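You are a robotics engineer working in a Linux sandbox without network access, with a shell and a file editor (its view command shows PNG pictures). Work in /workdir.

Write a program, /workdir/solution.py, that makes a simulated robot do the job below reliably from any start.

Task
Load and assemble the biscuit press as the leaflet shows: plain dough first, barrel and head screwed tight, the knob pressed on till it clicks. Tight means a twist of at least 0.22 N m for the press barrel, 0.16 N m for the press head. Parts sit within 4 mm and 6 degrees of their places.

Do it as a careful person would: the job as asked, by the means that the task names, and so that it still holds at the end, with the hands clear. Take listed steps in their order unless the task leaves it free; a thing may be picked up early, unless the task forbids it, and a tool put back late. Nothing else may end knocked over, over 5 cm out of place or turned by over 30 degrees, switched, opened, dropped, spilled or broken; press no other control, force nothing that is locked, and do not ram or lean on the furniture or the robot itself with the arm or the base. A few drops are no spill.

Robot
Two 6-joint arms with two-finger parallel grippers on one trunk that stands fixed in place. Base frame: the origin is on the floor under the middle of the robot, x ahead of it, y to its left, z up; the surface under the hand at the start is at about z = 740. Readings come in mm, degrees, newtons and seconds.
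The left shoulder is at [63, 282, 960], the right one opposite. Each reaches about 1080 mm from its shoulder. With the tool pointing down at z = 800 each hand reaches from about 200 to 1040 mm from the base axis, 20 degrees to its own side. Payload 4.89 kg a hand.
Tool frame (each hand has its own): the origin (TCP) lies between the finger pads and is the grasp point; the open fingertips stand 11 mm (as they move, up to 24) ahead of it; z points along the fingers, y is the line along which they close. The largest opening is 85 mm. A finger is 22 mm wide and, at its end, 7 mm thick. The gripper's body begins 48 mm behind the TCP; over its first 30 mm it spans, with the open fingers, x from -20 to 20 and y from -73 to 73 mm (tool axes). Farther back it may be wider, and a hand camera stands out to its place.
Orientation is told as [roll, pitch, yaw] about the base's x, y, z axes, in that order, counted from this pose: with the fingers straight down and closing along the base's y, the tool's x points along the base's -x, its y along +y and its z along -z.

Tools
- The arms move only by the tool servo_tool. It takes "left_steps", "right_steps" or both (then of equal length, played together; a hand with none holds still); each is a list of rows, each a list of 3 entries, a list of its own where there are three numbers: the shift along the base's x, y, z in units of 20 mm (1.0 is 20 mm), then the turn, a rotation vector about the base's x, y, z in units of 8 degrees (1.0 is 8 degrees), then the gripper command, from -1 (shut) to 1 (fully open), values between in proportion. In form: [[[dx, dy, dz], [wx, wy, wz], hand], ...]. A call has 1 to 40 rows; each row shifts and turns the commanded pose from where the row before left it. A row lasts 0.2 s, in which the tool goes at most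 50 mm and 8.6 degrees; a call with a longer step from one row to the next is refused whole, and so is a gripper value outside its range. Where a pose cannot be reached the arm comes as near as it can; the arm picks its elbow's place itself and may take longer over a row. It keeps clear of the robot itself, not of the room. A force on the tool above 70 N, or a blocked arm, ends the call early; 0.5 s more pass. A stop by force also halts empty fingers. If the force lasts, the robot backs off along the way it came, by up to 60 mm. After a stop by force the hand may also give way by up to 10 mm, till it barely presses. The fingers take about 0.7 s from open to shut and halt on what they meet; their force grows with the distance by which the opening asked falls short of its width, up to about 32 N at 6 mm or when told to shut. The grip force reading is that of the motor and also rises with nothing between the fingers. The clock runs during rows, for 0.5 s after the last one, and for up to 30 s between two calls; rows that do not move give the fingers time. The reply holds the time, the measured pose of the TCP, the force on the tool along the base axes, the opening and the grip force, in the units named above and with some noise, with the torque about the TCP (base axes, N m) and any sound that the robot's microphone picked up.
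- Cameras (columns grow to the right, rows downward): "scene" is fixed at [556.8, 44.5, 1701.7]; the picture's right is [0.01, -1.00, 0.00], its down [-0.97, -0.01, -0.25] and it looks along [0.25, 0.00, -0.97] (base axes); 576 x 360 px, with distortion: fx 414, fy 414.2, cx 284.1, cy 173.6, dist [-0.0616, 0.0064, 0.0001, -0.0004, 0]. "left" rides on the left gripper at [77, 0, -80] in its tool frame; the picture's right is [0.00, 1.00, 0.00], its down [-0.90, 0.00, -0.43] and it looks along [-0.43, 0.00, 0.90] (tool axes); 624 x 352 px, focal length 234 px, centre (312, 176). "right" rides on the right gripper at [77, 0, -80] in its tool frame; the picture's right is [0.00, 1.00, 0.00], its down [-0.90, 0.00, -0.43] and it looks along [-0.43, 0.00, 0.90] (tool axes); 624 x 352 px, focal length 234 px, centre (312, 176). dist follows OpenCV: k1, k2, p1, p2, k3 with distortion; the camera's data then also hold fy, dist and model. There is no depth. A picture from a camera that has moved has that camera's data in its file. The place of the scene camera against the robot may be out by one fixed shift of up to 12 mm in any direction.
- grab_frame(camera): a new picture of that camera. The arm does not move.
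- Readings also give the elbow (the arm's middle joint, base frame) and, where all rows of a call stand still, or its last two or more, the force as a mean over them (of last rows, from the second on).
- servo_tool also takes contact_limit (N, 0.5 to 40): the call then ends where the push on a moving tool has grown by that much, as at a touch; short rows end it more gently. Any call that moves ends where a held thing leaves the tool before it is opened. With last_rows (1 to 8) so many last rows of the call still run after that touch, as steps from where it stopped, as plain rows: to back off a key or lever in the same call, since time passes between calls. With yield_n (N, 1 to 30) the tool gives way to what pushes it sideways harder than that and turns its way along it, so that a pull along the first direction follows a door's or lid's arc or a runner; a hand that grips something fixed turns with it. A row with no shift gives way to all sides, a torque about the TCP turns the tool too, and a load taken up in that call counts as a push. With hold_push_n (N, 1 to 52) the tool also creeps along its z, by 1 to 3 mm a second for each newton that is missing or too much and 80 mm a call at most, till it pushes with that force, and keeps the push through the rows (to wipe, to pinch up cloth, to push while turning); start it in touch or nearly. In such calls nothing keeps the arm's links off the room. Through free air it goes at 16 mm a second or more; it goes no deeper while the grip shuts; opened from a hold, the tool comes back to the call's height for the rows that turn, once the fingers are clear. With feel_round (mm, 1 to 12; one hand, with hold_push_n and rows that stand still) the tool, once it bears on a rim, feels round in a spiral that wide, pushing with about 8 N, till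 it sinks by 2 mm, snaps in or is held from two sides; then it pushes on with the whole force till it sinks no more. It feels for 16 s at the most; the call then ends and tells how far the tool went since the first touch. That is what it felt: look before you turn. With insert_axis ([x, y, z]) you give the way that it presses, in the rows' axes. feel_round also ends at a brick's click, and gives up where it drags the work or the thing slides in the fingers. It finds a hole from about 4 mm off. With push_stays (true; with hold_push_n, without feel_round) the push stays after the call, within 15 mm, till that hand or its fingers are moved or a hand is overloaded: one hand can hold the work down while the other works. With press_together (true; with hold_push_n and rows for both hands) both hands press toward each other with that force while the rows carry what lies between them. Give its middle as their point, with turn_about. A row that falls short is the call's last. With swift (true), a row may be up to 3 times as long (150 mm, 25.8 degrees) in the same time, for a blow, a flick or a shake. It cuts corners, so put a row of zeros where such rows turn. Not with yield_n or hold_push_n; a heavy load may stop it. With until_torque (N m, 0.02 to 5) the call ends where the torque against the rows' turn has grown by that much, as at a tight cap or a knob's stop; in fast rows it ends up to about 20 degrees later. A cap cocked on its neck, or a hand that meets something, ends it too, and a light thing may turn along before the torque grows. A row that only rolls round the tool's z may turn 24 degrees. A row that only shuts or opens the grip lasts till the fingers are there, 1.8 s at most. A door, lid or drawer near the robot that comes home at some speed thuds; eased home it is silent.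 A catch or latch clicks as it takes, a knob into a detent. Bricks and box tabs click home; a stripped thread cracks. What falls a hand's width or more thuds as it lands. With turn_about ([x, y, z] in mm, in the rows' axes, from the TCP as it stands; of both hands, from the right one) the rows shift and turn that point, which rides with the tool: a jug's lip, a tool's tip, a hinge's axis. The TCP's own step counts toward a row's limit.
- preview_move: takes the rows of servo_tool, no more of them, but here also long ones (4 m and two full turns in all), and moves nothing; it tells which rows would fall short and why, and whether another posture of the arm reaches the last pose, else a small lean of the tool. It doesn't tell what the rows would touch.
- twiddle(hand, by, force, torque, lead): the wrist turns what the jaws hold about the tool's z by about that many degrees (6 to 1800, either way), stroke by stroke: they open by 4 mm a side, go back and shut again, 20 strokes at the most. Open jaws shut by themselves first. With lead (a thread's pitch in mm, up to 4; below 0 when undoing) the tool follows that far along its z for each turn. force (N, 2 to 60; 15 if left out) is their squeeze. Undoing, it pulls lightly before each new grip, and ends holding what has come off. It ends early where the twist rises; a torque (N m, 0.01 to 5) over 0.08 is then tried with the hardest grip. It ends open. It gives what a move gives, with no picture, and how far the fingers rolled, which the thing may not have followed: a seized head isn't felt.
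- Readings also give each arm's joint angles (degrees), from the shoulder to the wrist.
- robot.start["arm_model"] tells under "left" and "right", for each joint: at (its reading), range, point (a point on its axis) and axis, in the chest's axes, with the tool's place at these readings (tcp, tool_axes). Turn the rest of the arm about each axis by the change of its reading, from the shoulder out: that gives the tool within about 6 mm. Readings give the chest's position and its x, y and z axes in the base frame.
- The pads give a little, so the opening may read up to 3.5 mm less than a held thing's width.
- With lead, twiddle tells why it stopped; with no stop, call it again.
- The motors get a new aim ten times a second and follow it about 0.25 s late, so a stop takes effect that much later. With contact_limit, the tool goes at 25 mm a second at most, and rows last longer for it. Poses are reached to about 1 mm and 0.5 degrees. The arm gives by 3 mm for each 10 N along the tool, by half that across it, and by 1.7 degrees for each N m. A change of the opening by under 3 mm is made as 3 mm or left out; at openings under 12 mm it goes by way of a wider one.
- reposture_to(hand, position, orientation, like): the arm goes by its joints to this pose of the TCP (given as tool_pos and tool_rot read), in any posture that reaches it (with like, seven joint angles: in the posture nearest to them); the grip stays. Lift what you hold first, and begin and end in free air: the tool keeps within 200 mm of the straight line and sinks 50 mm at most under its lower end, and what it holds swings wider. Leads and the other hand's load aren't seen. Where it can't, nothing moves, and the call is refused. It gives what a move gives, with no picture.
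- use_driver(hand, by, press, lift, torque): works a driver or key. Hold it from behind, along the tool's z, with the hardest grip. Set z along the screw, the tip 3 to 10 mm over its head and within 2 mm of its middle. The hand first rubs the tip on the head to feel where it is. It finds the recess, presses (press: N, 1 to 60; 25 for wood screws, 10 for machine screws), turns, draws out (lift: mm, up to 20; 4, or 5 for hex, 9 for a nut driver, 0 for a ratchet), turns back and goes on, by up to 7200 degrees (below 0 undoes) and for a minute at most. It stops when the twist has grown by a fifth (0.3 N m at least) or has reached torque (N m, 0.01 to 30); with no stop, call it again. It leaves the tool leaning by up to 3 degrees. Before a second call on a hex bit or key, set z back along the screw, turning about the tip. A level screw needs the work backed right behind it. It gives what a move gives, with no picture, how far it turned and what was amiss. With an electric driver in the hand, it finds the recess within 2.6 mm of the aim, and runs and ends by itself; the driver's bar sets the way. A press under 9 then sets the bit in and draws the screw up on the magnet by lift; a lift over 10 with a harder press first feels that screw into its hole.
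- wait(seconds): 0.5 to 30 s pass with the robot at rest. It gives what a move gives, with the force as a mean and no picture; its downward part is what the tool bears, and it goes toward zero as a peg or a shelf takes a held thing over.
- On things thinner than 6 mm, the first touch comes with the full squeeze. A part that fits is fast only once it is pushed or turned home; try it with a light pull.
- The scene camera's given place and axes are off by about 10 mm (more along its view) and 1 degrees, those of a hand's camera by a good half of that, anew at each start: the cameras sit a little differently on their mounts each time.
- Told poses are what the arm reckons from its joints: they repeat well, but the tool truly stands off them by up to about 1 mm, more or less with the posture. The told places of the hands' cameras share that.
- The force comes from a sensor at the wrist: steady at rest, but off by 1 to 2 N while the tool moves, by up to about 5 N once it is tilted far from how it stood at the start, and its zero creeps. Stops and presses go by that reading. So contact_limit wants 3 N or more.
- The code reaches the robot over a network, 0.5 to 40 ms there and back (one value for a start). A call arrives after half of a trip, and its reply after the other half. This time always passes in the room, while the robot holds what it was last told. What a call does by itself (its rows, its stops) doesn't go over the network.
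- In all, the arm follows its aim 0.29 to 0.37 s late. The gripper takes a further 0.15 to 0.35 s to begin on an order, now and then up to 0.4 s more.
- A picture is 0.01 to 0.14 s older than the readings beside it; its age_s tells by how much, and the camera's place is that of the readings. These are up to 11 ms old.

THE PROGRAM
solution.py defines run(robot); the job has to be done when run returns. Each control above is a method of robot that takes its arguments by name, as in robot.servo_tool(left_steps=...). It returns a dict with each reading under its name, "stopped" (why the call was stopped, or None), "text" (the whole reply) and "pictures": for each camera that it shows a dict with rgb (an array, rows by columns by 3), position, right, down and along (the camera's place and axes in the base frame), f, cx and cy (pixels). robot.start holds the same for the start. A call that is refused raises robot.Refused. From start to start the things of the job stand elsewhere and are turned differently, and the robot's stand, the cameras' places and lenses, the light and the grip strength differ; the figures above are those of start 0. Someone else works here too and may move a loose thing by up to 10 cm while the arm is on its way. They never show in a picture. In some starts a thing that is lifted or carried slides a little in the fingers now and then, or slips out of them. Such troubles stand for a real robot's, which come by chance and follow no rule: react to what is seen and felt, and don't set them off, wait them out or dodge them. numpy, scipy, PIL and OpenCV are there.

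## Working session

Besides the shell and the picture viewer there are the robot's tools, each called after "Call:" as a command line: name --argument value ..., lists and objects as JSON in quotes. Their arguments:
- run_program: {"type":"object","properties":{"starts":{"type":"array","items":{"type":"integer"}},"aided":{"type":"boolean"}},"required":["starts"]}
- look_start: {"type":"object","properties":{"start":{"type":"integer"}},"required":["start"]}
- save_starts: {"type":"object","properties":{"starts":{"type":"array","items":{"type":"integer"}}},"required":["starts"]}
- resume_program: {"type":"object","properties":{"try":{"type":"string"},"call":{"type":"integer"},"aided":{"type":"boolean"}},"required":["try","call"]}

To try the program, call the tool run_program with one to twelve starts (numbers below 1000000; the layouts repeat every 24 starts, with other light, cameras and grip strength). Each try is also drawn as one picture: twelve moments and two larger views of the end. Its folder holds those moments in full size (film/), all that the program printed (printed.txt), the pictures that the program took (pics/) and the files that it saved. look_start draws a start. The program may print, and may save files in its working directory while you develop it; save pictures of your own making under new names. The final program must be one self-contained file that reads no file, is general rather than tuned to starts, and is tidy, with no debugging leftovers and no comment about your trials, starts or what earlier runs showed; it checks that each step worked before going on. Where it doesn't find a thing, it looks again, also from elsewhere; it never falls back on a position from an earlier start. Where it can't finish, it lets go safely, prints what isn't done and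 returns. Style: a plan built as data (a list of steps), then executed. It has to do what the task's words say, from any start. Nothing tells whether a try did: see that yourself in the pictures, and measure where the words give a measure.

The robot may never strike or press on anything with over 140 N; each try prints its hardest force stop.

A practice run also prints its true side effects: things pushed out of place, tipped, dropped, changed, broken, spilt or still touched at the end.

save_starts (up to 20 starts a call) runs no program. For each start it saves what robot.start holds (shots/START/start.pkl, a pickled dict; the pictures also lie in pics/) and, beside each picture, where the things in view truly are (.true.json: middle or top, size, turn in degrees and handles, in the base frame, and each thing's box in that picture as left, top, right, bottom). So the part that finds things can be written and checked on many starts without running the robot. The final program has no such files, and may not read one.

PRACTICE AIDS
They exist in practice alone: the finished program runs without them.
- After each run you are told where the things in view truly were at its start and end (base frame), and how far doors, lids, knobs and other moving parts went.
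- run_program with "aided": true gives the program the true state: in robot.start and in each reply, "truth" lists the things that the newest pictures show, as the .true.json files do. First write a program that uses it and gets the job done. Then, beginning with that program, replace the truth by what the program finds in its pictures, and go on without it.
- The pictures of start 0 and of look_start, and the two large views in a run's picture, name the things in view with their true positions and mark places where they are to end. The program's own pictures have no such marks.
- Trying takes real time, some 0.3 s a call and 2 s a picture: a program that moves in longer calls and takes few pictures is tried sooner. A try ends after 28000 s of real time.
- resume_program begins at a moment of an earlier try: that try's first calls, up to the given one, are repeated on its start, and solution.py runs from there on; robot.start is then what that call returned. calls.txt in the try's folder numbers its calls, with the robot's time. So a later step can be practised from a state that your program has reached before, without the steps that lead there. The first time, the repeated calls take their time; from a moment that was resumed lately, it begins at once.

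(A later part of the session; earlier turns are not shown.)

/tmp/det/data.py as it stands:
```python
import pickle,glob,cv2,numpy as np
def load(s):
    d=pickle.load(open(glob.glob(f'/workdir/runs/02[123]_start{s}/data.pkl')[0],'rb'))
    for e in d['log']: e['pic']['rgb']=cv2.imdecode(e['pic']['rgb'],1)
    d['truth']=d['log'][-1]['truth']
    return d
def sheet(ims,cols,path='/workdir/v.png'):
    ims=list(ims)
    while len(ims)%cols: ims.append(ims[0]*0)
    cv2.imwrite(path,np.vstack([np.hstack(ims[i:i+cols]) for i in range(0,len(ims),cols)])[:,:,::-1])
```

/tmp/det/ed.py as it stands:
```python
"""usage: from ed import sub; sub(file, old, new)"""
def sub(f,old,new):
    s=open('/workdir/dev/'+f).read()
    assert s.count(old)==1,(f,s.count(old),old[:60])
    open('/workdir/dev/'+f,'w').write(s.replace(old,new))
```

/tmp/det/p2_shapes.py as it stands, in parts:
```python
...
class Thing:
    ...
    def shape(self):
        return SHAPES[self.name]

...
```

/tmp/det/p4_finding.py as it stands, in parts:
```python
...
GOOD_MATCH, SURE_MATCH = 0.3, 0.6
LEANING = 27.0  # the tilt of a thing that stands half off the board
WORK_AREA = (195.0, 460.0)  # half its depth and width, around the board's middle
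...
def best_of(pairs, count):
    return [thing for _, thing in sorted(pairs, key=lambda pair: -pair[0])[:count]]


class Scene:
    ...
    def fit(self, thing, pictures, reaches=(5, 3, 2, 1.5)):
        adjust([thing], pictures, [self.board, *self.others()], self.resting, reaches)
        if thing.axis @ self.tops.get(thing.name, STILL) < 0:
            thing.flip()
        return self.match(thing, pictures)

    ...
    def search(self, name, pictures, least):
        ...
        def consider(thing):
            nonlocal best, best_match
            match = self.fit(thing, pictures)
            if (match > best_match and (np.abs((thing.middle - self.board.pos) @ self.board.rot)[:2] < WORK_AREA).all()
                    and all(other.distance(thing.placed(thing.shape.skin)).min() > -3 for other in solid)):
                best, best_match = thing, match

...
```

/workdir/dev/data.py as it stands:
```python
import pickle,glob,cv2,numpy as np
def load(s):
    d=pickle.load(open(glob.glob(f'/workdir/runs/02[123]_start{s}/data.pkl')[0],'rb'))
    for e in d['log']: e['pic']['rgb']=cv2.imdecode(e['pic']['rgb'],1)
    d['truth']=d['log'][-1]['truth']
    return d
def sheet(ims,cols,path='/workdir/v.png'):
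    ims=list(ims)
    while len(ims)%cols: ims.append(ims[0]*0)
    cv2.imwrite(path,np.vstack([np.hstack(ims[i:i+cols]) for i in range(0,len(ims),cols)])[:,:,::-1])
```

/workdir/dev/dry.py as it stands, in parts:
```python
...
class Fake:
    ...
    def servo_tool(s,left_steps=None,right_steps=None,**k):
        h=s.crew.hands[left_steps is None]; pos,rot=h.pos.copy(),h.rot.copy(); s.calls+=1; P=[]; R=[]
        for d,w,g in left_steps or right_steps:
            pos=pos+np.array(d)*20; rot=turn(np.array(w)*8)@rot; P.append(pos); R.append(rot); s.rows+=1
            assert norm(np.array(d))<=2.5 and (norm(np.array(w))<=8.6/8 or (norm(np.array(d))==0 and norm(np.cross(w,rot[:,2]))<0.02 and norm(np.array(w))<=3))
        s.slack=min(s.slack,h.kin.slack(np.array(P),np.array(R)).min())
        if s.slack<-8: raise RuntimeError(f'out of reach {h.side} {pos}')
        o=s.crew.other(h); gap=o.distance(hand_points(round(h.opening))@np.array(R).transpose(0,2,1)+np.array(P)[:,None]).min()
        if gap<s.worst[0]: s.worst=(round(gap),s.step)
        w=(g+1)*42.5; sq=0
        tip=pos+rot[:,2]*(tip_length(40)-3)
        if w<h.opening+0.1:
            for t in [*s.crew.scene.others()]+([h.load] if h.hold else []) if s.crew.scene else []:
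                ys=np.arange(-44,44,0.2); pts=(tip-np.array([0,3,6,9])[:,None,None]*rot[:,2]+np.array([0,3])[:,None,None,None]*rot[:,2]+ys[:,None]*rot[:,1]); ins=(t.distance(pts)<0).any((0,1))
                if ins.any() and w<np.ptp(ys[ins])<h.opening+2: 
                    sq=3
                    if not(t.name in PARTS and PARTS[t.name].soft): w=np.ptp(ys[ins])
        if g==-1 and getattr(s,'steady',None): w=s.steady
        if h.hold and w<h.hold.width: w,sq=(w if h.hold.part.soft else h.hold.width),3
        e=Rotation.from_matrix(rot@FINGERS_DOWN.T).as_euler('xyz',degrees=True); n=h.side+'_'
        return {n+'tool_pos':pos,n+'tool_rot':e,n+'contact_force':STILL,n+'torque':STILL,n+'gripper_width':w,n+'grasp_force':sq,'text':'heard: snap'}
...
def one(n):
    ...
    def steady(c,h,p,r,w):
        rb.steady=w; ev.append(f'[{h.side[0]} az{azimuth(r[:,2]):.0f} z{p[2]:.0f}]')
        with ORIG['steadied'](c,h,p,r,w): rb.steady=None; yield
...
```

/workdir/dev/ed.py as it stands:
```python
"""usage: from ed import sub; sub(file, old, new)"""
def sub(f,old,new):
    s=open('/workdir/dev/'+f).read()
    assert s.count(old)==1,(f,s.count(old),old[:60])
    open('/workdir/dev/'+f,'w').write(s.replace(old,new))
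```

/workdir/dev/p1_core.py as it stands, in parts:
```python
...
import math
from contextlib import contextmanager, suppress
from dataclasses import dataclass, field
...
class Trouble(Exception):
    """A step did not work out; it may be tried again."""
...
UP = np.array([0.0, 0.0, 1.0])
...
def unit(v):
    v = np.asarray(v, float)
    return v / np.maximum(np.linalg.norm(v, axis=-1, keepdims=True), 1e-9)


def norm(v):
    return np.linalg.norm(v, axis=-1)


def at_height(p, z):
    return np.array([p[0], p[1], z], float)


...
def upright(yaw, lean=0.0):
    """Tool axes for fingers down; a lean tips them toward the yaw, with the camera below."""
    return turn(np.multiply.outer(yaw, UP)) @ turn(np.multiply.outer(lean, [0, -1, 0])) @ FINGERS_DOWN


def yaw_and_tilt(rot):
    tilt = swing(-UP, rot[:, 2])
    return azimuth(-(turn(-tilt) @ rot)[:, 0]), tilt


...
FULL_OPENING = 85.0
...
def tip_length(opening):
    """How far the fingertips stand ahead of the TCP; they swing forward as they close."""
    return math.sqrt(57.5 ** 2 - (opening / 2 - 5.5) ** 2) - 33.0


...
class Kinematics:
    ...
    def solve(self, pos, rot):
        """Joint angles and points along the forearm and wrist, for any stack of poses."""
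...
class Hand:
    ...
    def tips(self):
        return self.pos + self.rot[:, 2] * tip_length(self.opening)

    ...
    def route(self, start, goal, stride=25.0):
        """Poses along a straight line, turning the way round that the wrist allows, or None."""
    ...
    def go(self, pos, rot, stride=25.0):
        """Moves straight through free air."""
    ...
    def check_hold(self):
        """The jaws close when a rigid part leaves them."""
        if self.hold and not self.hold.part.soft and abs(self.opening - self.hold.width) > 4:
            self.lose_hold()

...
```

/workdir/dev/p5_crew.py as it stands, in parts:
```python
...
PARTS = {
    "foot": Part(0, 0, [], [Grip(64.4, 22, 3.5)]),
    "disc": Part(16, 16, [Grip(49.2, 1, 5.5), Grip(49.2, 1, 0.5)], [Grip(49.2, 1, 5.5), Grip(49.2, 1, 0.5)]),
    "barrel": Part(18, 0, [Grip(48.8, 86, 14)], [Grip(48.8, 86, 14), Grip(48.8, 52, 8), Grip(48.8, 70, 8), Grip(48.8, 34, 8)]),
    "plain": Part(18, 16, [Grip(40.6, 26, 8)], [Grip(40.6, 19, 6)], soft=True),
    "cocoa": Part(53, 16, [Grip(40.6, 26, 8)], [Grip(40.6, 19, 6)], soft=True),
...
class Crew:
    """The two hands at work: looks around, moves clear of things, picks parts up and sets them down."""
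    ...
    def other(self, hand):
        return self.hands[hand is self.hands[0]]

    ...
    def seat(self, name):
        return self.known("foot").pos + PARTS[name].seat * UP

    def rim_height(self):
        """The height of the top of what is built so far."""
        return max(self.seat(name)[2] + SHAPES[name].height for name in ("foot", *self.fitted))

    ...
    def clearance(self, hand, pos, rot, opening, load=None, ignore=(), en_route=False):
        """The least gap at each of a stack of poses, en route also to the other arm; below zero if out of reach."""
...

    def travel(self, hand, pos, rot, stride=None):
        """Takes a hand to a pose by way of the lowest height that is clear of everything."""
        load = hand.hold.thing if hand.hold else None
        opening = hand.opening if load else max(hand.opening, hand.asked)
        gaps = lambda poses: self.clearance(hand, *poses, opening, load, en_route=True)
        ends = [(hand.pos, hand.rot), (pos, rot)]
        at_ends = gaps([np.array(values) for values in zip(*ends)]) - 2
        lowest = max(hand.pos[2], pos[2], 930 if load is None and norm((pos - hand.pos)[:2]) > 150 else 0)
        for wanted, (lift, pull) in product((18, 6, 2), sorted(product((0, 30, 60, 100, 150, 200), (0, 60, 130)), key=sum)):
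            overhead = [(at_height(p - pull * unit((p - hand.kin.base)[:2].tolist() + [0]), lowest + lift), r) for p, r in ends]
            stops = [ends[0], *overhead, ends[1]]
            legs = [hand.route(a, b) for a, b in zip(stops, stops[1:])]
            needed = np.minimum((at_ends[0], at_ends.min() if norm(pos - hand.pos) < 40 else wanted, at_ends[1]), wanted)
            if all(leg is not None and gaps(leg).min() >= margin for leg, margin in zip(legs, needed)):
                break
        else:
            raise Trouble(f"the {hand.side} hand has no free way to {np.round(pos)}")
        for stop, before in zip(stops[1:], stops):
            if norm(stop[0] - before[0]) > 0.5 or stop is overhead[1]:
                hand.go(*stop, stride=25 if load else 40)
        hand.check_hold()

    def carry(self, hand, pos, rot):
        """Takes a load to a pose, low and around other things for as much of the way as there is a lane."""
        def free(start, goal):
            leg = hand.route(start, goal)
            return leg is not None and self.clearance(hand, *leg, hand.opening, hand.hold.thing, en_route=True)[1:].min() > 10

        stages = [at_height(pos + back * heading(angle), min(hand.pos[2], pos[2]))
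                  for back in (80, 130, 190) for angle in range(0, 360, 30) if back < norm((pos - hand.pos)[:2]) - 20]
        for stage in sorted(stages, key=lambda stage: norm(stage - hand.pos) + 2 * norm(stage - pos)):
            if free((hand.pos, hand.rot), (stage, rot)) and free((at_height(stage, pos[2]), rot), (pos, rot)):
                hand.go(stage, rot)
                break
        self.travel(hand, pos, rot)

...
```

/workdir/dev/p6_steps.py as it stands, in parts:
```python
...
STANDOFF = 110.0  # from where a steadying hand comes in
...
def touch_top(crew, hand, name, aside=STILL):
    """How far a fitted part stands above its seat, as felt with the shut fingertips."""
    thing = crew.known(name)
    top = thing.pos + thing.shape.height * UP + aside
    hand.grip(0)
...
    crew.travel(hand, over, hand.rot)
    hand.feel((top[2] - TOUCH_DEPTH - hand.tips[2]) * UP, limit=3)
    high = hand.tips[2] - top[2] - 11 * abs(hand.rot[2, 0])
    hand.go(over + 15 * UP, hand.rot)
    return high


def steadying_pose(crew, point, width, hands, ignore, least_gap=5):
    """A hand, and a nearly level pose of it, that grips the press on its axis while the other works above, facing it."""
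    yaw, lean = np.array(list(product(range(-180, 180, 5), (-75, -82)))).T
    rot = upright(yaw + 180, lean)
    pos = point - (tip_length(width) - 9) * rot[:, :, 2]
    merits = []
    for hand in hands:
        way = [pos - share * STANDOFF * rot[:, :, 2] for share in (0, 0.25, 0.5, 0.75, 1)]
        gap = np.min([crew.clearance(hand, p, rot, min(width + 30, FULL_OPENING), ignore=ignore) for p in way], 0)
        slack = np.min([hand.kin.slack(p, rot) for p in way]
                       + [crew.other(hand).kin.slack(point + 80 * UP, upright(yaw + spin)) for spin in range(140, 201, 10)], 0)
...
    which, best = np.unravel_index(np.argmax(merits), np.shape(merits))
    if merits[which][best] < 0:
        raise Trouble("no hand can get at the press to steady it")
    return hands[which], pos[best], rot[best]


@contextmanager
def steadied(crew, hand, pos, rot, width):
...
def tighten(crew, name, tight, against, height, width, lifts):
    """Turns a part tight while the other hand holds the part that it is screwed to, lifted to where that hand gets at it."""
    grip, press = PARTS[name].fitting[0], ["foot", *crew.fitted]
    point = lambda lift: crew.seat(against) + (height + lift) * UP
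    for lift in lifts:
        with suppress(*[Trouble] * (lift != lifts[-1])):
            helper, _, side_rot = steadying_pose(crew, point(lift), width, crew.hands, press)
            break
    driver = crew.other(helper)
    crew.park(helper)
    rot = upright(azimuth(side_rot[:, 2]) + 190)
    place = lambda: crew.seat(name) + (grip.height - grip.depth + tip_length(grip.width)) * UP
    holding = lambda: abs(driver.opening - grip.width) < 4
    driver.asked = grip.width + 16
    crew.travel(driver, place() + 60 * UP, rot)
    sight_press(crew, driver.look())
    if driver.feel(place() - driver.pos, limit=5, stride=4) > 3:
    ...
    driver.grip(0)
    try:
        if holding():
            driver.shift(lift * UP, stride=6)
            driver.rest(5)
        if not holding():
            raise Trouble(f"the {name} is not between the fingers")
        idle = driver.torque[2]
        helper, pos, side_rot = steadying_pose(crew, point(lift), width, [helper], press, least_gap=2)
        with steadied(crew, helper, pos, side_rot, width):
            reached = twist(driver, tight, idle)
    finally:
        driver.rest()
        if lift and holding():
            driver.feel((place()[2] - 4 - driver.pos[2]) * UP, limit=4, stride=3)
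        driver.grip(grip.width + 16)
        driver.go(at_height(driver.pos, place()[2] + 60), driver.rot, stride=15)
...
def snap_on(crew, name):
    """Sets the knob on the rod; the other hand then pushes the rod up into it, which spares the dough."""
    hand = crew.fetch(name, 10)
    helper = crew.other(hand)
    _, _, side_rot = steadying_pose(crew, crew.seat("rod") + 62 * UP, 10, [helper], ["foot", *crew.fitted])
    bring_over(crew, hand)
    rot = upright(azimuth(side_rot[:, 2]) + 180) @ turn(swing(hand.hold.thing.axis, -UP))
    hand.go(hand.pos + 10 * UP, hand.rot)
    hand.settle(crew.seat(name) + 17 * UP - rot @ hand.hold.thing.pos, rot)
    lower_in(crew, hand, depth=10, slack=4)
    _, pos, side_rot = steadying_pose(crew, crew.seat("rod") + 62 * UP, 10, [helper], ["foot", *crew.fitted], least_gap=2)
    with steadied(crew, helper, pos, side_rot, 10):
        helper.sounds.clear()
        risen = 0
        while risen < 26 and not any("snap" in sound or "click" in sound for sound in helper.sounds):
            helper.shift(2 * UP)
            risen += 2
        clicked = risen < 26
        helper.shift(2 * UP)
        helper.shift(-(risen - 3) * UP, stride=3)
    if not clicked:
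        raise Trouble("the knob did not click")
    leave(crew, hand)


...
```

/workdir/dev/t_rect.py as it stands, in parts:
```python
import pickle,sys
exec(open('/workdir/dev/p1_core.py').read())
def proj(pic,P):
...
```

```bash
cd /workdir/dev; python - <<'E'
from ed import sub
f='p6_steps.py'
a=open(f).read(); i=a.index('def steadying_pose('); j=a.index('@contextmanager')
open(f,'w').write(a[:i]+'''def steadying_pose(crew, point, width, hands, lifts=(0,), least_gap=5):
    """A hand and a nearly level pose of it that grip the press on its axis while the other hand works above.

    Also tells the least of the lifts by which the press has to be raised for that.
    """
    yaw, lean = np.array(list(product(range(-180, 180, 5), (-75, -82)))).T
    rot, opening, press = upright(yaw + 180, lean), min(width + 30, FULL_OPENING), ["foot", *crew.fitted]
    for lift in lifts:
        pos, merits = point + lift * UP - (tip_length(width) - 9) * rot[:, :, 2], []
        way = [pos - share * STANDOFF * rot[:, :, 2] for share in (0, 0.25, 0.5, 0.75, 1)]
        for hand in hands:
            gap = np.min([crew.clearance(hand, p, rot, opening, ignore=press) for p in way], 0)
            above = [crew.other(hand).kin.slack(point + (lift + 80) * UP, upright(yaw + spin)) for spin in range(140, 201, 10)]
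            slack = np.min([hand.kin.slack(p, rot) for p in way] + above, 0)
            merits.append(np.where((gap > least_gap) & (slack > 1), np.minimum(gap, 15) + np.minimum(slack, 12) - 0.1 * lean, -99))
        which, best = np.unravel_index(np.argmax(merits), np.shape(merits))
        if merits[which][best] > 0:
            return hands[which], pos[best], rot[best], lift
    raise Trouble("no hand can get at the press to steady it")


'''+a[j:])
sub(f,'''    grip, press = PARTS[name].fitting[0], ["foot", *crew.fitted]
    point = lambda lift: crew.seat(against) + (height + lift) * UP
    for lift in lifts:
        with suppress(*[Trouble] * (lift != lifts[-1])):
            helper, _, side_rot = steadying_pose(crew, point(lift), width, crew.hands, press)
            break
''','''    grip, point = PARTS[name].fitting[0], lambda: crew.seat(against) + height * UP
    helper, _, side_rot, lift = steadying_pose(crew, point(), width, crew.hands, lifts)
''')
sub(f,"helper, pos, side_rot = steadying_pose(crew, point(lift), width, [helper], press, least_gap=2)","_, pos, side_rot, _ = steadying_pose(crew, point(), width, [helper], [lift], least_gap=2)")
sub(f,'''    _, _, side_rot = steadying_pose(crew, crew.seat("rod") + 62 * UP, 10, [helper], ["foot", *crew.fitted])''','''    _, _, side_rot, _ = steadying_pose(crew, crew.seat("rod") + 62 * UP, 10, [helper])''')
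sub(f,'''    _, pos, side_rot = steadying_pose(crew, crew.seat("rod") + 62 * UP, 10, [helper], ["foot", *crew.fitted], least_gap=2)''','''    _, pos, side_rot, _ = steadying_pose(crew, crew.seat("rod") + 62 * UP, 10, [helper], least_gap=2)''')
sub('p1_core.py',"from contextlib import contextmanager, suppress","from contextlib import contextmanager")
sub(f,'''    over = at_height(top, crew.rim_height() + 22) - tip_length(0) * hand.rot[:, 2]
    crew.travel(hand, over, hand.rot)
''','''    over = at_height(top, crew.rim_height() + 22 + tip_length(0))
    crew.travel(hand, over, upright(yaw_and_tilt(hand.rot)[0]))
''')
sub(f,"high = hand.tips[2] - top[2] - 11 * abs(hand.rot[2, 0])","high = hand.tips[2] - top[2]")
E
sleep 420; cat /tmp/det/out.txt
```

```text
(no output)
```

```bash
sleep 500; cat /tmp/det/out.txt; pgrep -f t_det | wc -l
```

```text
96   barrel az err 0.2 1.15
96 FALSE rod [644.  11. 756.] 90 0.45
97 FALSE disc [1029. -293.  751.] 24 0.46
97 FALSE rod [669.   3. 745.] 90 0.39
98 OFF knob [-0.5  1.7  1.7] tilt 6/0 0.75
98 FALSE disc [899. 323. 764.] 30 0.31
98 FALSE rod [636.  19. 755.] 90 0.43
99 FALSE barrel [ 855. -412.  764.] 90 0.31
99 FALSE disc [1019.   58.  754.] 31 0.36
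99 FALSE rod [677.  90. 755.] 90 0.56
100 OFF knob [ 0.9 -2.6 -1.6] tilt 58/90 0.63
100   barrel az err 0.1 1.13
100 FALSE disc [890. 343. 755.] 34 0.33
100 FALSE rod [618.  39. 745.] 90 0.46
101   barrel az err -0.1 1.11
101 FALSE disc [963. 256. 755.] 35 0.34
101 FALSE rod [645. -85. 745.] 90 0.31
102 OFF knob [ 2.3 -1.   0.5] tilt 0/0 0.85
102   barrel az err -0.3 1.15
102 FALSE disc [ 675. -276.  748.] 16 0.39
102 FALSE rod [638.  19. 756.] 90 0.52
103 FALSE disc [ 996. -106.  750.] 22 0.30
103 FALSE rod [647. -82. 754.] 90 0.45
104   barrel az err -0.4 0.93
104 FALSE disc [ 968. -249.  747.] 16 0.37
104 FALSE rod [689.  17. 754.] 90 0.34
105 OFF knob [ 1.9 -1.1  0.5] tilt 0/180 0.76
105 FALSE disc [ 677. -276.  750.] 23 0.31
105 FALSE rod [629. 104. 755.] 90 0.52
106 FALSE disc [940. 324. 756.] 34 0.35
106 FALSE rod [638.  32. 757.] 90 0.50
107   barrel az err -0.1 1.16
107 FALSE disc [ 671. -223.  748.] 17 0.41
107 FALSE rod [648.  40. 757.] 90 0.33
108 FALSE disc [1022. -150.  752.] 28 0.31
108 FALSE rod [688. 165. 753.] 90 0.45
109 FALSE barrel [649.  90. 764.] 90 0.37
109 FALSE disc [1011. -151.  749.] 19 0.40
109 FALSE rod [671. 216. 756.] 90 0.46
110 FALSE disc [ 988. -180.  753.] 30 0.33
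110 FALSE rod [619.  49. 745.] 90 0.39
111   barrel az err 0.3 1.03
111 FALSE disc [1044. -200.  752.] 26 0.40
111 FALSE rod [691. -52. 755.] 90 0.43
112 FALSE barrel [606. 163. 764.] 90 0.36
112 FALSE disc [ 676. -271.  747.] 15 0.37
112 FALSE rod [618.  97. 744.] 89 0.62
113   barrel az err -0.1 1.17
113 FALSE disc [ 972. -304.  750.] 22 0.39
113 FALSE rod [654. 112. 745.] 90 0.30
114 FALSE disc [966. 371. 755.] 40 0.33
115 FALSE disc [1035. -283.  751.] 25 0.41
115 FALSE rod [688.  -2. 757.] 90 0.55
116 OFF knob [-1.7 -1.7 -1.6] tilt 58/90 0.82
116   barrel az err -2.7 1.07
116 FALSE disc [ 914. -291.  750.] 22 0.32
116 FALSE rod [683. -72. 755.] 90 0.45
117   barrel az err -0.5 0.96
117 FALSE disc [ 673. -325.  748.] 16 0.39
117 FALSE rod [640.  -1. 756.] 90 0.42
118 FALSE disc [942. 405. 763.] 32 0.32
118 FALSE rod [646.  79. 754.] 90 0.48
119   barrel az err -0.6 1.01
119 FALSE barrel [636.  71. 764.] 90 0.31
119 FALSE rod [654.  74. 757.] 90 0.46
foot    min [1.02] med [1.13 0.   0.73] max [0.   1.97]
holder  min [0.93] med [1.04 0.   0.81] max [0.   1.85]
head    min [0.77] med [0.87 0.05 0.83] max [0.1 1.7]
plain   min [1.02] med [1.17 0.04 0.97] max [0.09 2.03]
cocoa   min [0.83] med [0.97 0.05 1.15] max [0.11 2.37]
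knob    min [0.63] med [0.84 0.02 1.05] max [0.05 3.18]
barrel  min [0.7] med [0.94 0.27 0.88] max [0.37 1.86]
disc    min [0.94] med [1.06 0.35 0.71] max [0.46 2.36]
rod     min [0.5] med [0.61 0.45 0.74] max [0.62 2.05]
piston  min [0.63] med [0.95 0.19 1.08] max [0.23 1.95]
0
```

```bash
cd /workdir/dev; python - <<'E'
from ed import sub
f='p4_finding.py'
sub(f,"LEANING = 27.0","MIRAGE = {\"barrel\": 0.1, \"disc\": 0.2, \"rod\": 0.33}  # what bare steel can gain from edges that are not its own\nLEANING = 27.0")
sub(f,"            match = self.fit(thing, pictures)\n","            match = self.fit(thing, pictures) - MIRAGE.get(name, 0) * (name != \"rod\" or thing.tilt > 20)\n")
E
time python dry.py -v 0:24 | cut -c1-260
```

```text
0 ok picks 10 foot 757,8 14s slack 1 hands (14, 'tighten the head')
    disc:l0 barrel:l60 >(717,164,0) barrel:l0 [r az100 z801] plain:l8 cocoa:r0 piston:r0 head:r15 >(717,-172,0) head:r0 [r az115 z833] rod:l0 knob:r0 [l az-65 z918]
1 FAIL picks 17 foot 756,-31 32s slack -3 hands (14, 'tighten the head') | press the knob on: the left hand has no free way to [705.  79. 946.]
    cocoa:r0 >(729,-175,0) foot:r15 >(756,-31,0) disc:l0 barrel:l0 [r az115 z801] plain:l8 cocoa:r0 piston:r0 head:r0 [r az115 z833] rod:l8 knob:r0 [l az-65 z918] >(765,-175,0) knob:r0 [l az-65 z918] >(765,-175,0) knob:r0 [l az-65 z918] >(765,-175,0) knob:r0 [
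2 ok picks 10 foot 775,-2 11s slack -3 hands (14, 'tighten the head')
    foot:r0 >(775,-2,0) disc:l0 barrel:l0 [r az110 z801] plain:r0 cocoa:r0 piston:r0 head:r15 >(719,-167,0) head:r0 [r az110 z833] rod:l0 knob:r0 [l az-65 z918]
3 FAIL picks 18 foot 745,3 28s slack 3 hands (14, 'tighten the head') | press the knob on: the left hand has no free way to [796. 113. 946.]
    cocoa:r0 >(754,-189,0) foot:r0 >(745,3,0) disc:l0 barrel:l0 [l az-110 z801] plain:r16 cocoa:r0 piston:r0 head:r30 >(754,-165,0) head:r0 [r az115 z833] rod:l0 knob:r0 [l az-115 z918] >(754,-165,0) knob:r0 [l az-115 z918] >(754,-165,0) knob:r0 [l az-115 z918
4 ok picks 12 foot 758,34 13s slack -0 hands (14, 'tighten the head')
    barrel:l45 >(722,226,0) foot:l0 >(758,34,0) disc:l0 barrel:l0 [r az115 z801] plain:l0 cocoa:r0 piston:r8 head:r0 [r az115 z833] rod:l0 knob:r90 >(710,-170,90) knob:r-45 >(710,-170,0) knob:r0 [l az-60 z918]
5 ok picks 10 foot 717,-92 10s slack -2 hands (17, 'tighten the head')
    foot:r0 >(717,-92,0) disc:l0 barrel:r-45 >(822,-179,0) barrel:r0 [r az115 z801] plain:l0 cocoa:r0 piston:r0 head:r0 [r az110 z832] rod:l0 knob:r0 [l az-70 z918]
6 ok picks 10 foot 778,5 10s slack -4 hands (14, 'tighten the head')
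    barrel:r45 >(706,-199,0) foot:l0 >(778,5,0) disc:l0 barrel:r0 [r az110 z801] plain:l0 cocoa:l0 piston:r0 head:l0 [r az110 z833] rod:l0 knob:r0 [l az-65 z918]
7 ok picks 9 foot 775,-3 9s slack -3 hands (14, 'tighten the head')
    foot:l0 >(775,-3,0) disc:l0 barrel:l0 [r az110 z801] plain:l0 cocoa:r0 piston:l0 head:l0 [r az110 z833] rod:l0 knob:r0 [l az-65 z918]
8 FAIL picks 8 foot 752,-67 13s slack -2 hands (99, '') | tighten the barrel: the right hand has no free way to [695.  33. 830.] | tighten the barrel: the barrel is not between the fingers
    foot:l0 >(752,-67,0) disc:l0 barrel:l75 >(765,173,90) barrel:l-45 >(765,173,180) barrel:l0 >(765,173,180) barrel:l-120 >(765,173,90) barrel:l-45 >(765,173,0) barrel:l0 [r az-60 z801]
9 ok picks 12 foot 771,-2 13s slack 1 hands (14, 'tighten the head')
    foot:r0 >(771,-2,0) disc:l0 barrel:l0 [r az110 z801] plain:l0 cocoa:l0 piston:r0 head:l15 >(708,164,0) head:l0 [r az110 z833] rod:l0 knob:r135 >(702,-172,90) knob:r-45 >(702,-172,0) knob:r0 [l az-65 z918]
10 ok picks 9 foot 778,-18 8s slack -3 hands (14, 'tighten the head')
    foot:l0 >(778,-18,0) disc:l0 barrel:l0 [r az110 z801] plain:r0 cocoa:l0 piston:r0 head:r0 [r az110 z833] rod:l0 knob:r0 [l az-65 z918]
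11 ok picks 14 foot 778,-5 12s slack -3 hands (14, 'tighten the head')
    foot:l0 >(778,-5,0) disc:l0 barrel:l90 >(718,175,90) barrel:l-45 >(718,175,180) barrel:l0 >(718,175,180) barrel:l-120 >(718,175,90) barrel:l-45 >(718,175,0) barrel:l0 [l az-90 z801] plain:l0 cocoa:r0 piston:r16 head:l0 [r az110 z833] rod:l0 knob:r0 [l az-6
12 ok picks 10 foot 753,29 9s slack -3 hands (14, 'tighten the head')
    head:l0 >(736,222,0) foot:l0 >(753,29,0) disc:l0 barrel:l0 [l az-105 z801] plain:l16 cocoa:r0 piston:r0 head:l0 [r az115 z833] rod:l0 knob:r0 [l az-60 z918]
13 ok picks 10 foot 770,-1 12s slack 1 hands (14, 'tighten the head')
    foot:l0 >(770,-1,0) disc:l0 barrel:l0 [l az-95 z801] plain:l0 cocoa:r0 piston:l0 head:r15 >(720,-132,0) head:r0 [r az110 z833] rod:l0 knob:r0 [l az-65 z918]
14 ok picks 9 foot 765,3 8s slack 2 hands (14, 'tighten the head')
    foot:l0 >(765,3,0) disc:l0 barrel:l0 [r az110 z801] plain:l0 cocoa:r0 piston:r0 head:l0 [r az110 z833] rod:l0 knob:r0 [l az-65 z918]
15 FAIL picks 17 foot 756,14 28s slack -1 hands (14, 'tighten the head') | press the knob on: the left hand has no free way to [670.  99. 946.]
    barrel:r45 >(749,-299,0) foot:r0 >(756,14,0) disc:l0 barrel:r0 [r az115 z801] plain:l0 cocoa:r16 piston:r0 head:r0 [r az115 z833] rod:l8 knob:r0 [l az-45 z918] >(766,-166,0) knob:r0 [l az-45 z918] >(766,-166,0) knob:r0 [l az-45 z918] >(766,-166,0) knob:r0 
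16 ok picks 12 foot 776,-5 14s slack -3 hands (14, 'tighten the head')
    foot:r0 >(776,-5,0) disc:l0 barrel:l0 [r az110 z801] plain:r0 cocoa:r45 >(704,-173,0) cocoa:r0 piston:r15 >(704,-173,0) piston:r0 head:l15 >(704,175,0) head:l0 [r az110 z833] rod:l0 knob:r0 [l az-65 z918]
17 ok picks 11 foot 716,4 11s slack -4 hands (14, 'tighten the head')
    barrel:l75 >(728,171,90) foot:l15 >(716,4,0) disc:l0 barrel:l-45 >(728,171,0) barrel:l0 [l az-110 z801] plain:l0 cocoa:r0 piston:r0 head:r0 [r az115 z833] rod:l0 knob:r0 [l az-115 z918]
18 ok picks 10 foot 774,2 9s slack -4 hands (14, 'tighten the head')
    head:r0 >(730,-164,0) foot:l0 >(774,2,0) disc:l0 barrel:l0 [r az95 z801] plain:l0 cocoa:l0 piston:r0 head:r0 [r az110 z833] rod:l0 knob:r0 [l az-65 z918]
19 FAIL picks 17 foot 756,3 31s slack -3 hands (14, 'tighten the head') | press the knob on: the left hand has no free way to [695. 108. 946.]
    foot:r15 >(756,3,0) disc:l0 barrel:l0 [r az115 z801] plain:l0 cocoa:l16 piston:r15 >(780,-177,0) piston:r0 head:r0 [r az115 z833] rod:l8 knob:r0 [l az-60 z918] >(768,-165,0) knob:r0 [l az-60 z918] >(768,-165,0) knob:r0 [l az-60 z918] >(768,-165,0) knob:r0 
20 ok picks 16 foot 752,-37 13s slack 0 hands (14, 'tighten the head')
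    foot:r0 >(752,-37,0) disc:l0 barrel:l90 >(760,167,90) barrel:l-45 >(760,167,180) barrel:l0 >(760,167,180) barrel:l-120 >(760,167,90) barrel:l-45 >(760,167,0) barrel:l0 [r az115 z801] plain:l0 cocoa:r15 >(754,-181,0) cocoa:r0 piston:r16 head:l0 [r az115 z83
21 FAIL picks 17 foot 708,100 33s slack 4 hands (14, 'tighten the head') | press the knob on: the left hand has no free way to [615. 178. 946.]
    foot:r15 >(708,100,0) disc:l0 barrel:r45 >(708,-164,0) barrel:r0 [r az120 z801] plain:l0 cocoa:l0 piston:r0 head:r0 [r az120 z833] rod:l0 knob:r0 [l az-40 z918] >(720,-176,0) knob:r0 [l az-40 z918] >(720,-176,0) knob:r0 [l az-40 z918] >(720,-176,0) knob:r0
22 ok picks 9 foot 787,3 8s slack -1 hands (14, 'tighten the head')
    foot:l0 >(787,3,0) disc:l0 barrel:l0 [r az110 z801] plain:l8 cocoa:l8 piston:r0 head:r0 [r az110 z833] rod:l0 knob:r0 [l az-65 z918]
23 ok picks 12 foot 747,47 12s slack 1 hands (14, 'tighten the head')
    foot:l0 >(747,47,0) disc:l0 barrel:l90 >(778,181,90) barrel:l-45 >(778,181,0) barrel:l0 [l az-100 z801] plain:l0 cocoa:l0 piston:r0 head:r15 >(717,-122,0) head:r0 [r az115 z833] rod:l0 knob:r0 [l az-110 z918]
real	3m3.307s
user	5m56.387s
sys	0m4.203s
```

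```bash
cd /workdir/dev; cat > t_dbg.py <<'E'
import dry; from dry import *
import lib
t0=Crew.travel
def tr(c,hand,pos,rot):
    try: t0(c,hand,pos,rot)
    except Trouble:
        o=c.other(hand); print('from',hand.pos.round(),yaw_and_tilt(hand.rot),'to',pos.round(),yaw_and_tilt(rot),'other',o.pos.round(),yaw_and_tilt(o.rot)[0],o.kin.solve(o.pos,o.rot)[1].round()[[0,2,4]].tolist(),file=sys.stderr) if 0 else sys.stderr.write(f"from {hand.pos.round()} to {pos.round()} {yaw_and_tilt(rot)} other {o.pos.round()} {yaw_and_tilt(o.rot)[0]:.0f}\n")
        for lift in (0,60):
            a=(at_height(hand.pos,1060+lift),hand.rot); b=(at_height(pos,1060+lift),rot)
            for leg in (hand.route(a,b),hand.route(b,(pos,rot))):
                if leg is None: sys.stderr.write('none\n'); continue
                sys.stderr.write(f"{c.clearance(hand,*leg,40,None,en_route=True).round().astype(int).tolist()} {c.clearance(hand,*leg,40,None).round().astype(int).tolist()}\n")
        raise SystemExit
Crew.travel=tr
one(int(sys.argv[1]))
E
python t_dbg.py 1; python t_dbg.py 21
```

```text
from [ 500.  273. 1060.] to [705.  79. 946.] (115.0, array([-67.97308403, -31.69636963,   0.        ])) other [756. -31. 980.] 115
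[30, 30, 30, 30, 30, 30, 30, 30, 30, 30, 30, 30, 30, 30, 30, 30, 30, 30, 21, 9, -1, -9, -13, -12] [30, 30, 30, 30, 30, 30, 30, 30, 30, 30, 30, 30, 30, 30, 30, 30, 30, 30, 21, 9, -1, -9, -13, -12]
[-12, -14, -11, -4, 7, 20] [-12, -14, -11, -4, 7, 20]
[30, 30, 30, 30, 30, 30, 30, 30, 30, 30, 30, 30, 30, 30, 30, 30, 30, 30, 30, 30, 30, 29, 18, 10] [30, 30, 30, 30, 30, 30, 30, 30, 30, 30, 30, 30, 30, 30, 30, 30, 30, 30, 30, 30, 30, 29, 18, 10]
[10, -2, -10, -14, -12, -5, 6, 20] [10, -2, -10, -14, -12, -5, 6, 20]
from [ 500.  286. 1060.] to [615. 178. 946.] (140.0, array([-48.20907073, -57.45333323,   0.        ])) other [708. 100. 980.] 140
[30, 30, 30, 30, 30, 30, 30, 30, 30, 30, 30, 30, 30, 30, 29, 28, 27, 26, 25, 24, 16, 6, -4, -12, -19, -25, -28] [30, 30, 30, 30, 30, 30, 30, 30, 30, 30, 30, 30, 30, 30, 29, 28, 27, 26, 25, 24, 16, 6, -4, -12, -19, -25, -28]
[-28, -28, -22, -13, 0, 9] [-28, -28, -22, -13, 0, 9]
[30, 30, 30, 30, 30, 30, 30, 30, 30, 30, 30, 30, 30, 30, 29, 28, 27, 26, 25, 24, 23, 23, 23, 22, 13, 2, -7] [30, 30, 30, 30, 30, 30, 30, 30, 30, 30, 30, 30, 30, 30, 29, 28, 27, 26, 25, 24, 23, 23, 23, 22, 13, 2, -7]
[-7, -19, -27, -28, -24, -15, -1, 9] [-7, -19, -27, -28, -24, -15, -1, 9]
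```

```bash
cd /workdir/dev; python - <<'E'
from ed import sub
f='p5_crew.py'
a=open(f).read(); i=a.index('    def travel('); j=a.index('    def carry(')
open(f,'w').write(a[:i]+'''    def way(self, hand, pos, rot):
        """The stops of a way to a pose that is clear of everything and climbs the least, or None."""
        load = hand.hold.thing if hand.hold else None
        opening = hand.opening if load else max(hand.opening, hand.asked)
        gaps = lambda poses: self.clearance(hand, *poses, opening, load, en_route=True)
        ends = [(hand.pos, hand.rot), (pos, rot)]
        at_ends = gaps([np.array(values) for values in zip(*ends)]) - 2
        level = max(hand.pos[2], pos[2], 930 if load is None and norm((pos - hand.pos)[:2]) > 150 else 0)
        detours = sorted(product((0, 30, 60, 100, 150, 200), (0, 60, 130)), key=sum) + [(pos[2] - level, 0)]
        for wanted, (lift, pull) in product((18, 6, 2), detours):
            overhead = [(at_height(p - pull * unit(at_height(p - hand.kin.base, 0)), level + lift), r) for p, r in ends]
            stops = [ends[0], *overhead, ends[1]]
            legs = [hand.route(a, b) for a, b in zip(stops, stops[1:])]
            needed = np.minimum((at_ends[0], at_ends.min() if norm(pos - hand.pos) < 40 else wanted, at_ends[1]), wanted)
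            if all(leg is not None and gaps(leg).min() >= margin for leg, margin in zip(legs, needed)):
                return [stop for stop, before in zip(stops[1:], stops) if norm(stop[0] - before[0]) > 0.5 or stop is overhead[1]]
        return None

    def travel(self, hand, pos, rot):
        stops = self.way(hand, pos, rot)
        if stops is None:
            raise Trouble(f"the {hand.side} hand has no free way to {np.round(pos)}")
        for stop in stops:
            hand.go(*stop, stride=25 if hand.hold else 40)
        hand.check_hold()

'''+a[j:])
f='p6_steps.py'
sub(f,'''            merits.append(np.where((gap > least_gap) & (slack > 1), np.minimum(gap, 15) + np.minimum(slack, 12) - 0.1 * lean, -99))
        which, best = np.unravel_index(np.argmax(merits), np.shape(merits))
        if merits[which][best] > 0:
            return hands[which], pos[best], rot[best], lift
''','''            usable = (gap > least_gap) & (slack > 1) & (hand.sign * rot[:, 1, 2] < 0)
            usable &= np.abs(rot[:, 0, 2] + 0.05) < 0.85
            merit = np.minimum(gap, 15) + np.minimum(slack, 12) - 0.1 * lean
            choices += [(merit[k], (hand, k)) for k in np.flatnonzero(usable)]
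        for hand, k in best_of(choices, 12):
            if crew.way(hand, way[-1][k], rot[k]):
                return hand, pos[k], rot[k], lift
''')
sub(f,"            usable &= np.abs(rot[:, 0, 2] + 0.05) < 0.85\n","")
sub(f,"        pos, merits = point","        pos, choices = point")
sub('p4_finding.py',"return [thing for _, thing in sorted(pairs","return [item for _, item in sorted(pairs")
E
time python dry.py -q 0:72 | cut -c1-260
```

```text
3 ok picks 11 foot 745,3 13s slack 3 hands (14, 'tighten the head') | while drawing back: the left hand has no free way to [ 500.  283. 1060.]
8 FAIL picks 8 foot 752,-67 12s slack -2 hands (99, '') | tighten the barrel: the barrel is not between the fingers
15 FAIL picks 17 foot 756,14 32s slack -1 hands (14, 'tighten the head') | press the knob on: no hand can get at the press to steady it
21 FAIL picks 17 foot 708,100 29s slack 4 hands (14, 'tighten the head') | press the knob on: no hand can get at the press to steady it
25 FAIL picks 3 foot 757,65 9s slack 1 hands (99, '') | tighten the barrel: the barrel is not between the fingers
39 FAIL picks 4 foot 755,38 9s slack 2 hands (99, '') | tighten the barrel: the barrel is not between the fingers
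41 FAIL picks 17 foot 722,88 27s slack -2 hands (14, 'tighten the head') | press the knob on: no hand can get at the press to steady it
45 FAIL picks 4 foot 708,76 9s slack 3 hands (99, '') | tighten the barrel: the barrel is not between the fingers
56 FAIL picks 5 foot 752,-67 9s slack -2 hands (99, '') | tighten the barrel: the barrel is not between the fingers
63 FAIL picks 18 foot 756,14 31s slack -1 hands (14, 'tighten the head') | press the knob on: no hand can get at the press to steady it
69 FAIL picks 17 foot 708,100 27s slack 5 hands (14, 'tighten the head') | press the knob on: no hand can get at the press to steady it
real	7m30.454s
user	14m36.801s
sys	0m10.598s
```

```bash
cd /workdir/dev; python - <<'E'
import pickle,numpy as np
L=pickle.load(open('layouts.pkl','rb'))
print(set(k for n in L for k in L[n][1]))
for n in (1,3,8,15,21,0,2):
    T=L[n][1]; b=np.array(T['green prep board']['centre'])
    print(n,b,[(k,(np.array(o['centre'])-b).round().tolist(),o['size'],o.get('handles')) for k,o in T.items() if 'door' in k or 'lever' in k][:3])
E
python - <<'E'
from PIL import Image
import glob
a=Image.open('/workdir/runs/047_start8/film.png'); print(a.size)
fs=sorted(glob.glob('/workdir/runs/047_start8/film/*')); print(fs[-3:]); Image.open(fs[-1]).convert('RGB').resize((800,500)).save('/workdir/v.png')
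E
```

```text
{'press piston', 'press barrel', 'press rod', 'door lever', 'green prep board', 'door', 'biscuit press foot', 'cocoa dough log', 'plain dough log', 'press knob', 'star disc', 'biscuit press leaflet', 'beech holder', 'press head'}
1 [855. -17. 746.] []
(1280, 1000)
['/workdir/runs/047_start8/film/09_711s.png', '/workdir/runs/047_start8/film/10_834s.png', '/workdir/runs/047_start8/film/11_968s.png']Traceback (most recent call last):
  File "<stdin>", line 6, in <module>
KeyError: 'size'
```

View /workdir/v.png

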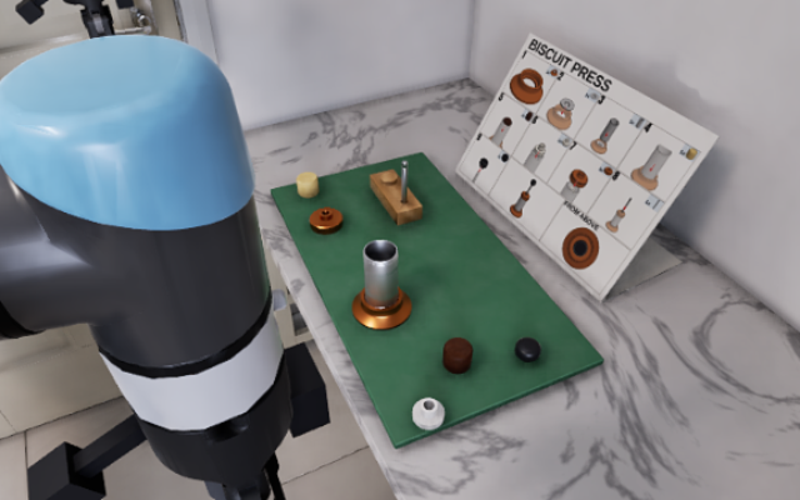

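```bash
cd /workdir/dev; python - <<'E'
import pickle,numpy as np
L=pickle.load(open('layouts.pkl','rb'))
for n in range(24):
    T=L[n][1]; o=T['green prep board']; b=np.array(o['centre']); a=np.radians(o['yaw']+90); R=np.array([[np.cos(a),-np.sin(a),0],[np.sin(a),np.cos(a),0],[0,0,1]])
    if 'door lever' in T:
        l=T['door lever']; c=np.array(l.get('centre',l.get('top',[0,0,0])))
        print(n,b[:2],o['yaw'],((c-b)@R).round(),l.get('size'), l if n==3 else '')
print(L[3][1].get('door'))
E
grep -n "stop\|blocked\|TROUBLE" ../runs/047_start8/log.txt | grep -v contact_limit | cut -c1-220 | head -5
```

```text
2 [805.  49.] -93.0 [-348.  606.  275.] None 
7 [811. 158.] -89.0 [-311.  620.  275.] None 
8 [859.  76.] -93.0 [-351.  578.  275.] None 
15 [858. -37.] -87.0 [-284.  675.  275.] None 
16 [791.  47.] -90.0 [-302.  625.  275.] None 
19 [855.  -5.] -90.0 [-316.  627.  275.] None 
21 [807.  -4.] -90.0 [-318.  626.  275.] None 
23 [819. 138.] -88.0 [-308.  645.  275.] None 
{'name': 'door', 'centre': [250.0, 622.0, 999.0], 'handles': [[522.0, 542.0, 978.0]], 'moves': 'turns', 'axis': [0.0, 0.0, -1.0], 'pivot': [-142.0, 598.0, 1000.0], 'now': 0.0, 'shut_open': [0.0, 100.0]}
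93:[437 t621]     l 6 [0.36, 0.09, -226.93] {} [751.2, 341.6, 864.0] F [-0.3, 0.8, 0.5] T -0.02 w 85.2 0.2 in row 6 (left hand): the arm was blocked (forearm on something out ['heard: thud']
94:[437 t621] !! TROUBLE <run_path>.Trouble: the left hand met something on its way
96:[487 t706]     l 6 [-0.56, -0.06, -227.03] {} [750.7, 342.0, 861.1] F [-0.5, 1.0, 0.5] T -0.02 w 85.2 0.0 in row 6 (left hand): the arm was blocked (forearm on something out ['heard: thud']
97:[487 t706] !! TROUBLE <run_path>.Trouble: the left hand met something on its way
99:[537 t788]     l 6 [-0.24, 0.34, -226.03] {} [748.4, 347.8, 873.7] F [-0.6, 0.6, 0.9] T 0.01 w 85.2 0.0 in row 6 (left hand): the arm was blocked (forearm on something out []
```

```bash
cd /workdir/dev; python - <<'E'
from ed import sub
sub('dry.py',"        if g==-1 and getattr(s,'steady',None): w=s.steady\n","        if g==-1 and getattr(s,'steady',None) and h is s.helper: w=s.steady\n        elif g==-1 and s.step.startswith('tighten') and getattr(h,'was',0)==-1: w=h.opening\n        h.was=g\n")
sub('dry.py',"        rb.steady=w; ev","        rb.steady=w; rb.helper=h; ev")
E
cat > t_dbg.py <<'E'
import dry; from dry import *
import lib
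G=vars(lib); s0=G['steadying_pose']
def sp(c,point,width,hands,lifts=(0,),least_gap=5):
    if width==10:
        w=sys.stderr.write; yaw=np.arange(-180,180,10); rot=upright(yaw+180,-75+0*yaw); pos=point-(tip_length(width)-9)*rot[:,:,2]
        way=[pos-s*STANDOFF*rot[:,:,2] for s in (0,.25,.5,.75,1)]
        for hand in c.hands:
            gap=np.min([c.clearance(hand,p,rot,40,ignore=['foot',*c.fitted]) for p in way],0); sl=np.min([hand.kin.slack(p,rot) for p in way],0)
            ab=np.min([c.other(hand).kin.slack(point+80*UP,upright(yaw+s)) for s in range(140,201,10)],0)
            w(hand.side+' '+' '.join(f"{y}:g{g:.0f},s{s:.0f},a{a:.0f},{'W' if c.way(hand,way[-1][k],rot[k]) else '-'}" for k,(y,g,s,a) in enumerate(zip(yaw,gap,sl,ab)) if s>0 and y*hand.sign<0)+'\n')
        if least_gap==2: raise SystemExit
    return s0(c,point,width,hands,lifts,least_gap)
G['steadying_pose']=sp
one(int(sys.argv[1]))
E
python t_dbg.py 15 & python t_dbg.py 21; wait
```

```text
left -110:g-30,s11,a27,- -100:g-47,s5,a27,- -90:g-53,s3,a27,- -80:g-73,s3,a27,- -70:g-44,s8,a27,- -60:g-24,s11,a27,- -50:g7,s4,a27,-
right 50:g30,s3,a22,W 60:g30,s9,a32,W 70:g30,s10,a32,W 80:g30,s4,a32,W 90:g30,s3,a32,W 100:g30,s4,a32,W 110:g30,s9,a32,W
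left -120:g-53,s15,a23,- -110:g-75,s16,a23,- -100:g-85,s9,a23,- -90:g-84,s4,a23,- -80:g-93,s3,a23,- -70:g-91,s3,a23,- -60:g-46,s9,a23,- -50:g-24,s8,a23,- -40:g9,s2,a23,-
right 60:g30,s4,a27,W 70:g30,s11,a37,W 80:g30,s8,a46,W 90:g30,s3,a46,W 100:g30,s3,a46,W 110:g30,s5,a46,W 120:g30,s8,a46,W
left -110:g-30,s11,a27,- -100:g-47,s5,a27,- -90:g-53,s3,a27,- -80:g-73,s3,a27,- -70:g-44,s8,a27,- -60:g-24,s11,a27,- -50:g7,s4,a27,-
right 50:g30,s3,a22,W 60:g30,s9,a32,W 70:g30,s10,a32,W 80:g30,s4,a32,W 90:g30,s3,a32,W 100:g30,s4,a32,W 110:g30,s9,a32,W
left -110:g-30,s11,a27,- -100:g-47,s5,a27,- -90:g-53,s3,a27,- -80:g-73,s3,a27,- -70:g-44,s8,a27,- -60:g-24,s11,a27,- -50:g7,s4,a27,-
right 50:g30,s3,a22,W 60:g30,s9,a32,W 70:g30,s10,a32,W 80:g30,s4,a32,W 90:g30,s3,a32,W 100:g30,s4,a32,W 110:g30,s9,a32,W
left -120:g-53,s15,a23,- -110:g-75,s16,a23,- -100:g-85,s9,a23,- -90:g-84,s4,a23,- -80:g-93,s3,a23,- -70:g-91,s3,a23,- -60:g-46,s9,a23,- -50:g-24,s8,a23,- -40:g9,s2,a23,-
right 60:g30,s4,a27,W 70:g30,s11,a37,W 80:g30,s8,a46,W 90:g30,s3,a46,W 100:g30,s3,a46,W 110:g30,s5,a46,W 120:g30,s8,a46,W
left -110:g-30,s11,a27,- -100:g-47,s5,a27,- -90:g-53,s3,a27,- -80:g-73,s3,a27,- -70:g-44,s8,a27,- -60:g-24,s11,a27,- -50:g7,s4,a27,-
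right 50:g30,s3,a22,W 60:g30,s9,a32,W 70:g30,s10,a32,W 80:g30,s4,a32,W 90:g30,s3,a32,W 100:g30,s4,a32,W 110:g30,s9,a32,W
left -120:g-53,s15,a23,- -110:g-75,s16,a23,- -100:g-85,s9,a23,- -90:g-84,s4,a23,- -80:g-93,s3,a23,- -70:g-91,s3,a23,- -60:g-46,s9,a23,- -50:g-24,s8,a23,- -40:g9,s2,a23,-
right 60:g30,s4,a27,W 70:g30,s11,a37,W 80:g30,s8,a46,W 90:g30,s3,a46,W 100:g30,s3,a46,W 110:g30,s5,a46,W 120:g30,s8,a46,W
left -110:g-30,s11,a27,- -100:g-47,s5,a27,- -90:g-53,s3,a27,- -80:g-73,s3,a27,- -70:g-44,s8,a27,- -60:g-24,s11,a27,- -50:g7,s4,a27,-
right 50:g30,s3,a22,W 60:g30,s9,a32,W 70:g30,s10,a32,W 80:g30,s4,a32,W 90:g30,s3,a32,W 100:g30,s4,a32,W 110:g30,s9,a32,W
left -110:g-30,s11,a27,- -100:g-47,s5,a27,- -90:g-53,s3,a27,- -80:g-73,s3,a27,- -70:g-44,s8,a27,- -60:g-24,s11,a27,- -50:g7,s4,a27,-
right 50:g30,s3,a22,W 60:g30,s9,a32,W 70:g30,s10,a32,W 80:g30,s4,a32,W 90:g30,s3,a32,W 100:g30,s4,a32,W 110:g30,s9,a32,W
left -120:g-53,s15,a23,- -110:g-75,s16,a23,- -100:g-85,s9,a23,- -90:g-84,s4,a23,- -80:g-93,s3,a23,- -70:g-91,s3,a23,- -60:g-46,s9,a23,- -50:g-24,s8,a23,- -40:g9,s2,a23,-
right 60:g30,s4,a27,W 70:g30,s11,a37,W 80:g30,s8,a46,W 90:g30,s3,a46,W 100:g30,s3,a46,W 110:g30,s5,a46,W 120:g30,s8,a46,W
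left -110:g-30,s11,a27,- -100:g-47,s5,a27,- -90:g-53,s3,a27,- -80:g-73,s3,a27,- -70:g-44,s8,a27,- -60:g-24,s11,a27,- -50:g7,s4,a27,-
right 50:g30,s3,a22,W 60:g30,s9,a32,W 70:g30,s10,a32,W 80:g30,s4,a32,W 90:g30,s3,a32,W 100:g30,s4,a32,W 110:g30,s9,a32,W
left -120:g-53,s15,a23,- -110:g-75,s16,a23,- -100:g-85,s9,a23,- -90:g-84,s4,a23,- -80:g-93,s3,a23,- -70:g-91,s3,a23,- -60:g-46,s9,a23,- -50:g-24,s8,a23,- -40:g9,s2,a23,-
right 60:g30,s4,a27,W 70:g30,s11,a37,W 80:g30,s8,a46,W 90:g30,s3,a46,W 100:g30,s3,a46,W 110:g30,s5,a46,W 120:g30,s8,a46,W
left -110:g-30,s11,a27,- -100:g-47,s5,a27,- -90:g-53,s3,a27,- -80:g-73,s3,a27,- -70:g-44,s8,a27,- -60:g-24,s11,a27,- -50:g7,s4,a27,-
right 50:g30,s3,a22,W 60:g30,s9,a32,W 70:g30,s10,a32,W 80:g30,s4,a32,W 90:g30,s3,a32,W 100:g30,s4,a32,W 110:g30,s9,a32,W
left -120:g-53,s15,a23,- -110:g-75,s16,a23,- -100:g-85,s9,a23,- -90:g-84,s4,a23,- -80:g-93,s3,a23,- -70:g-91,s3,a23,- -60:g-46,s9,a23,- -50:g-24,s8,a23,- -40:g9,s2,a23,-
right 60:g30,s4,a27,W 70:g30,s11,a37,W 80:g30,s8,a46,W 90:g30,s3,a46,W 100:g30,s3,a46,W 110:g30,s5,a46,W 120:g30,s8,a46,W
left -120:g-53,s15,a23,- -110:g-75,s16,a23,- -100:g-85,s9,a23,- -90:g-84,s4,a23,- -80:g-93,s3,a23,- -70:g-91,s3,a23,- -60:g-46,s9,a23,- -50:g-24,s8,a23,- -40:g9,s2,a23,-
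right 60:g30,s4,a27,W 70:g30,s11,a37,W 80:g30,s8,a46,W 90:g30,s3,a46,W 100:g30,s3,a46,W 110:g30,s5,a46,W 120:g30,s8,a46,W
left -120:g-53,s15,a23,- -110:g-75,s16,a23,- -100:g-85,s9,a23,- -90:g-84,s4,a23,- -80:g-93,s3,a23,- -70:g-91,s3,a23,- -60:g-46,s9,a23,- -50:g-24,s8,a23,- -40:g9,s2,a23,-
right 60:g30,s4,a27,W 70:g30,s11,a37,W 80:g30,s8,a46,W 90:g30,s3,a46,W 100:g30,s3,a46,W 110:g30,s5,a46,W 120:g30,s8,a46,W
```

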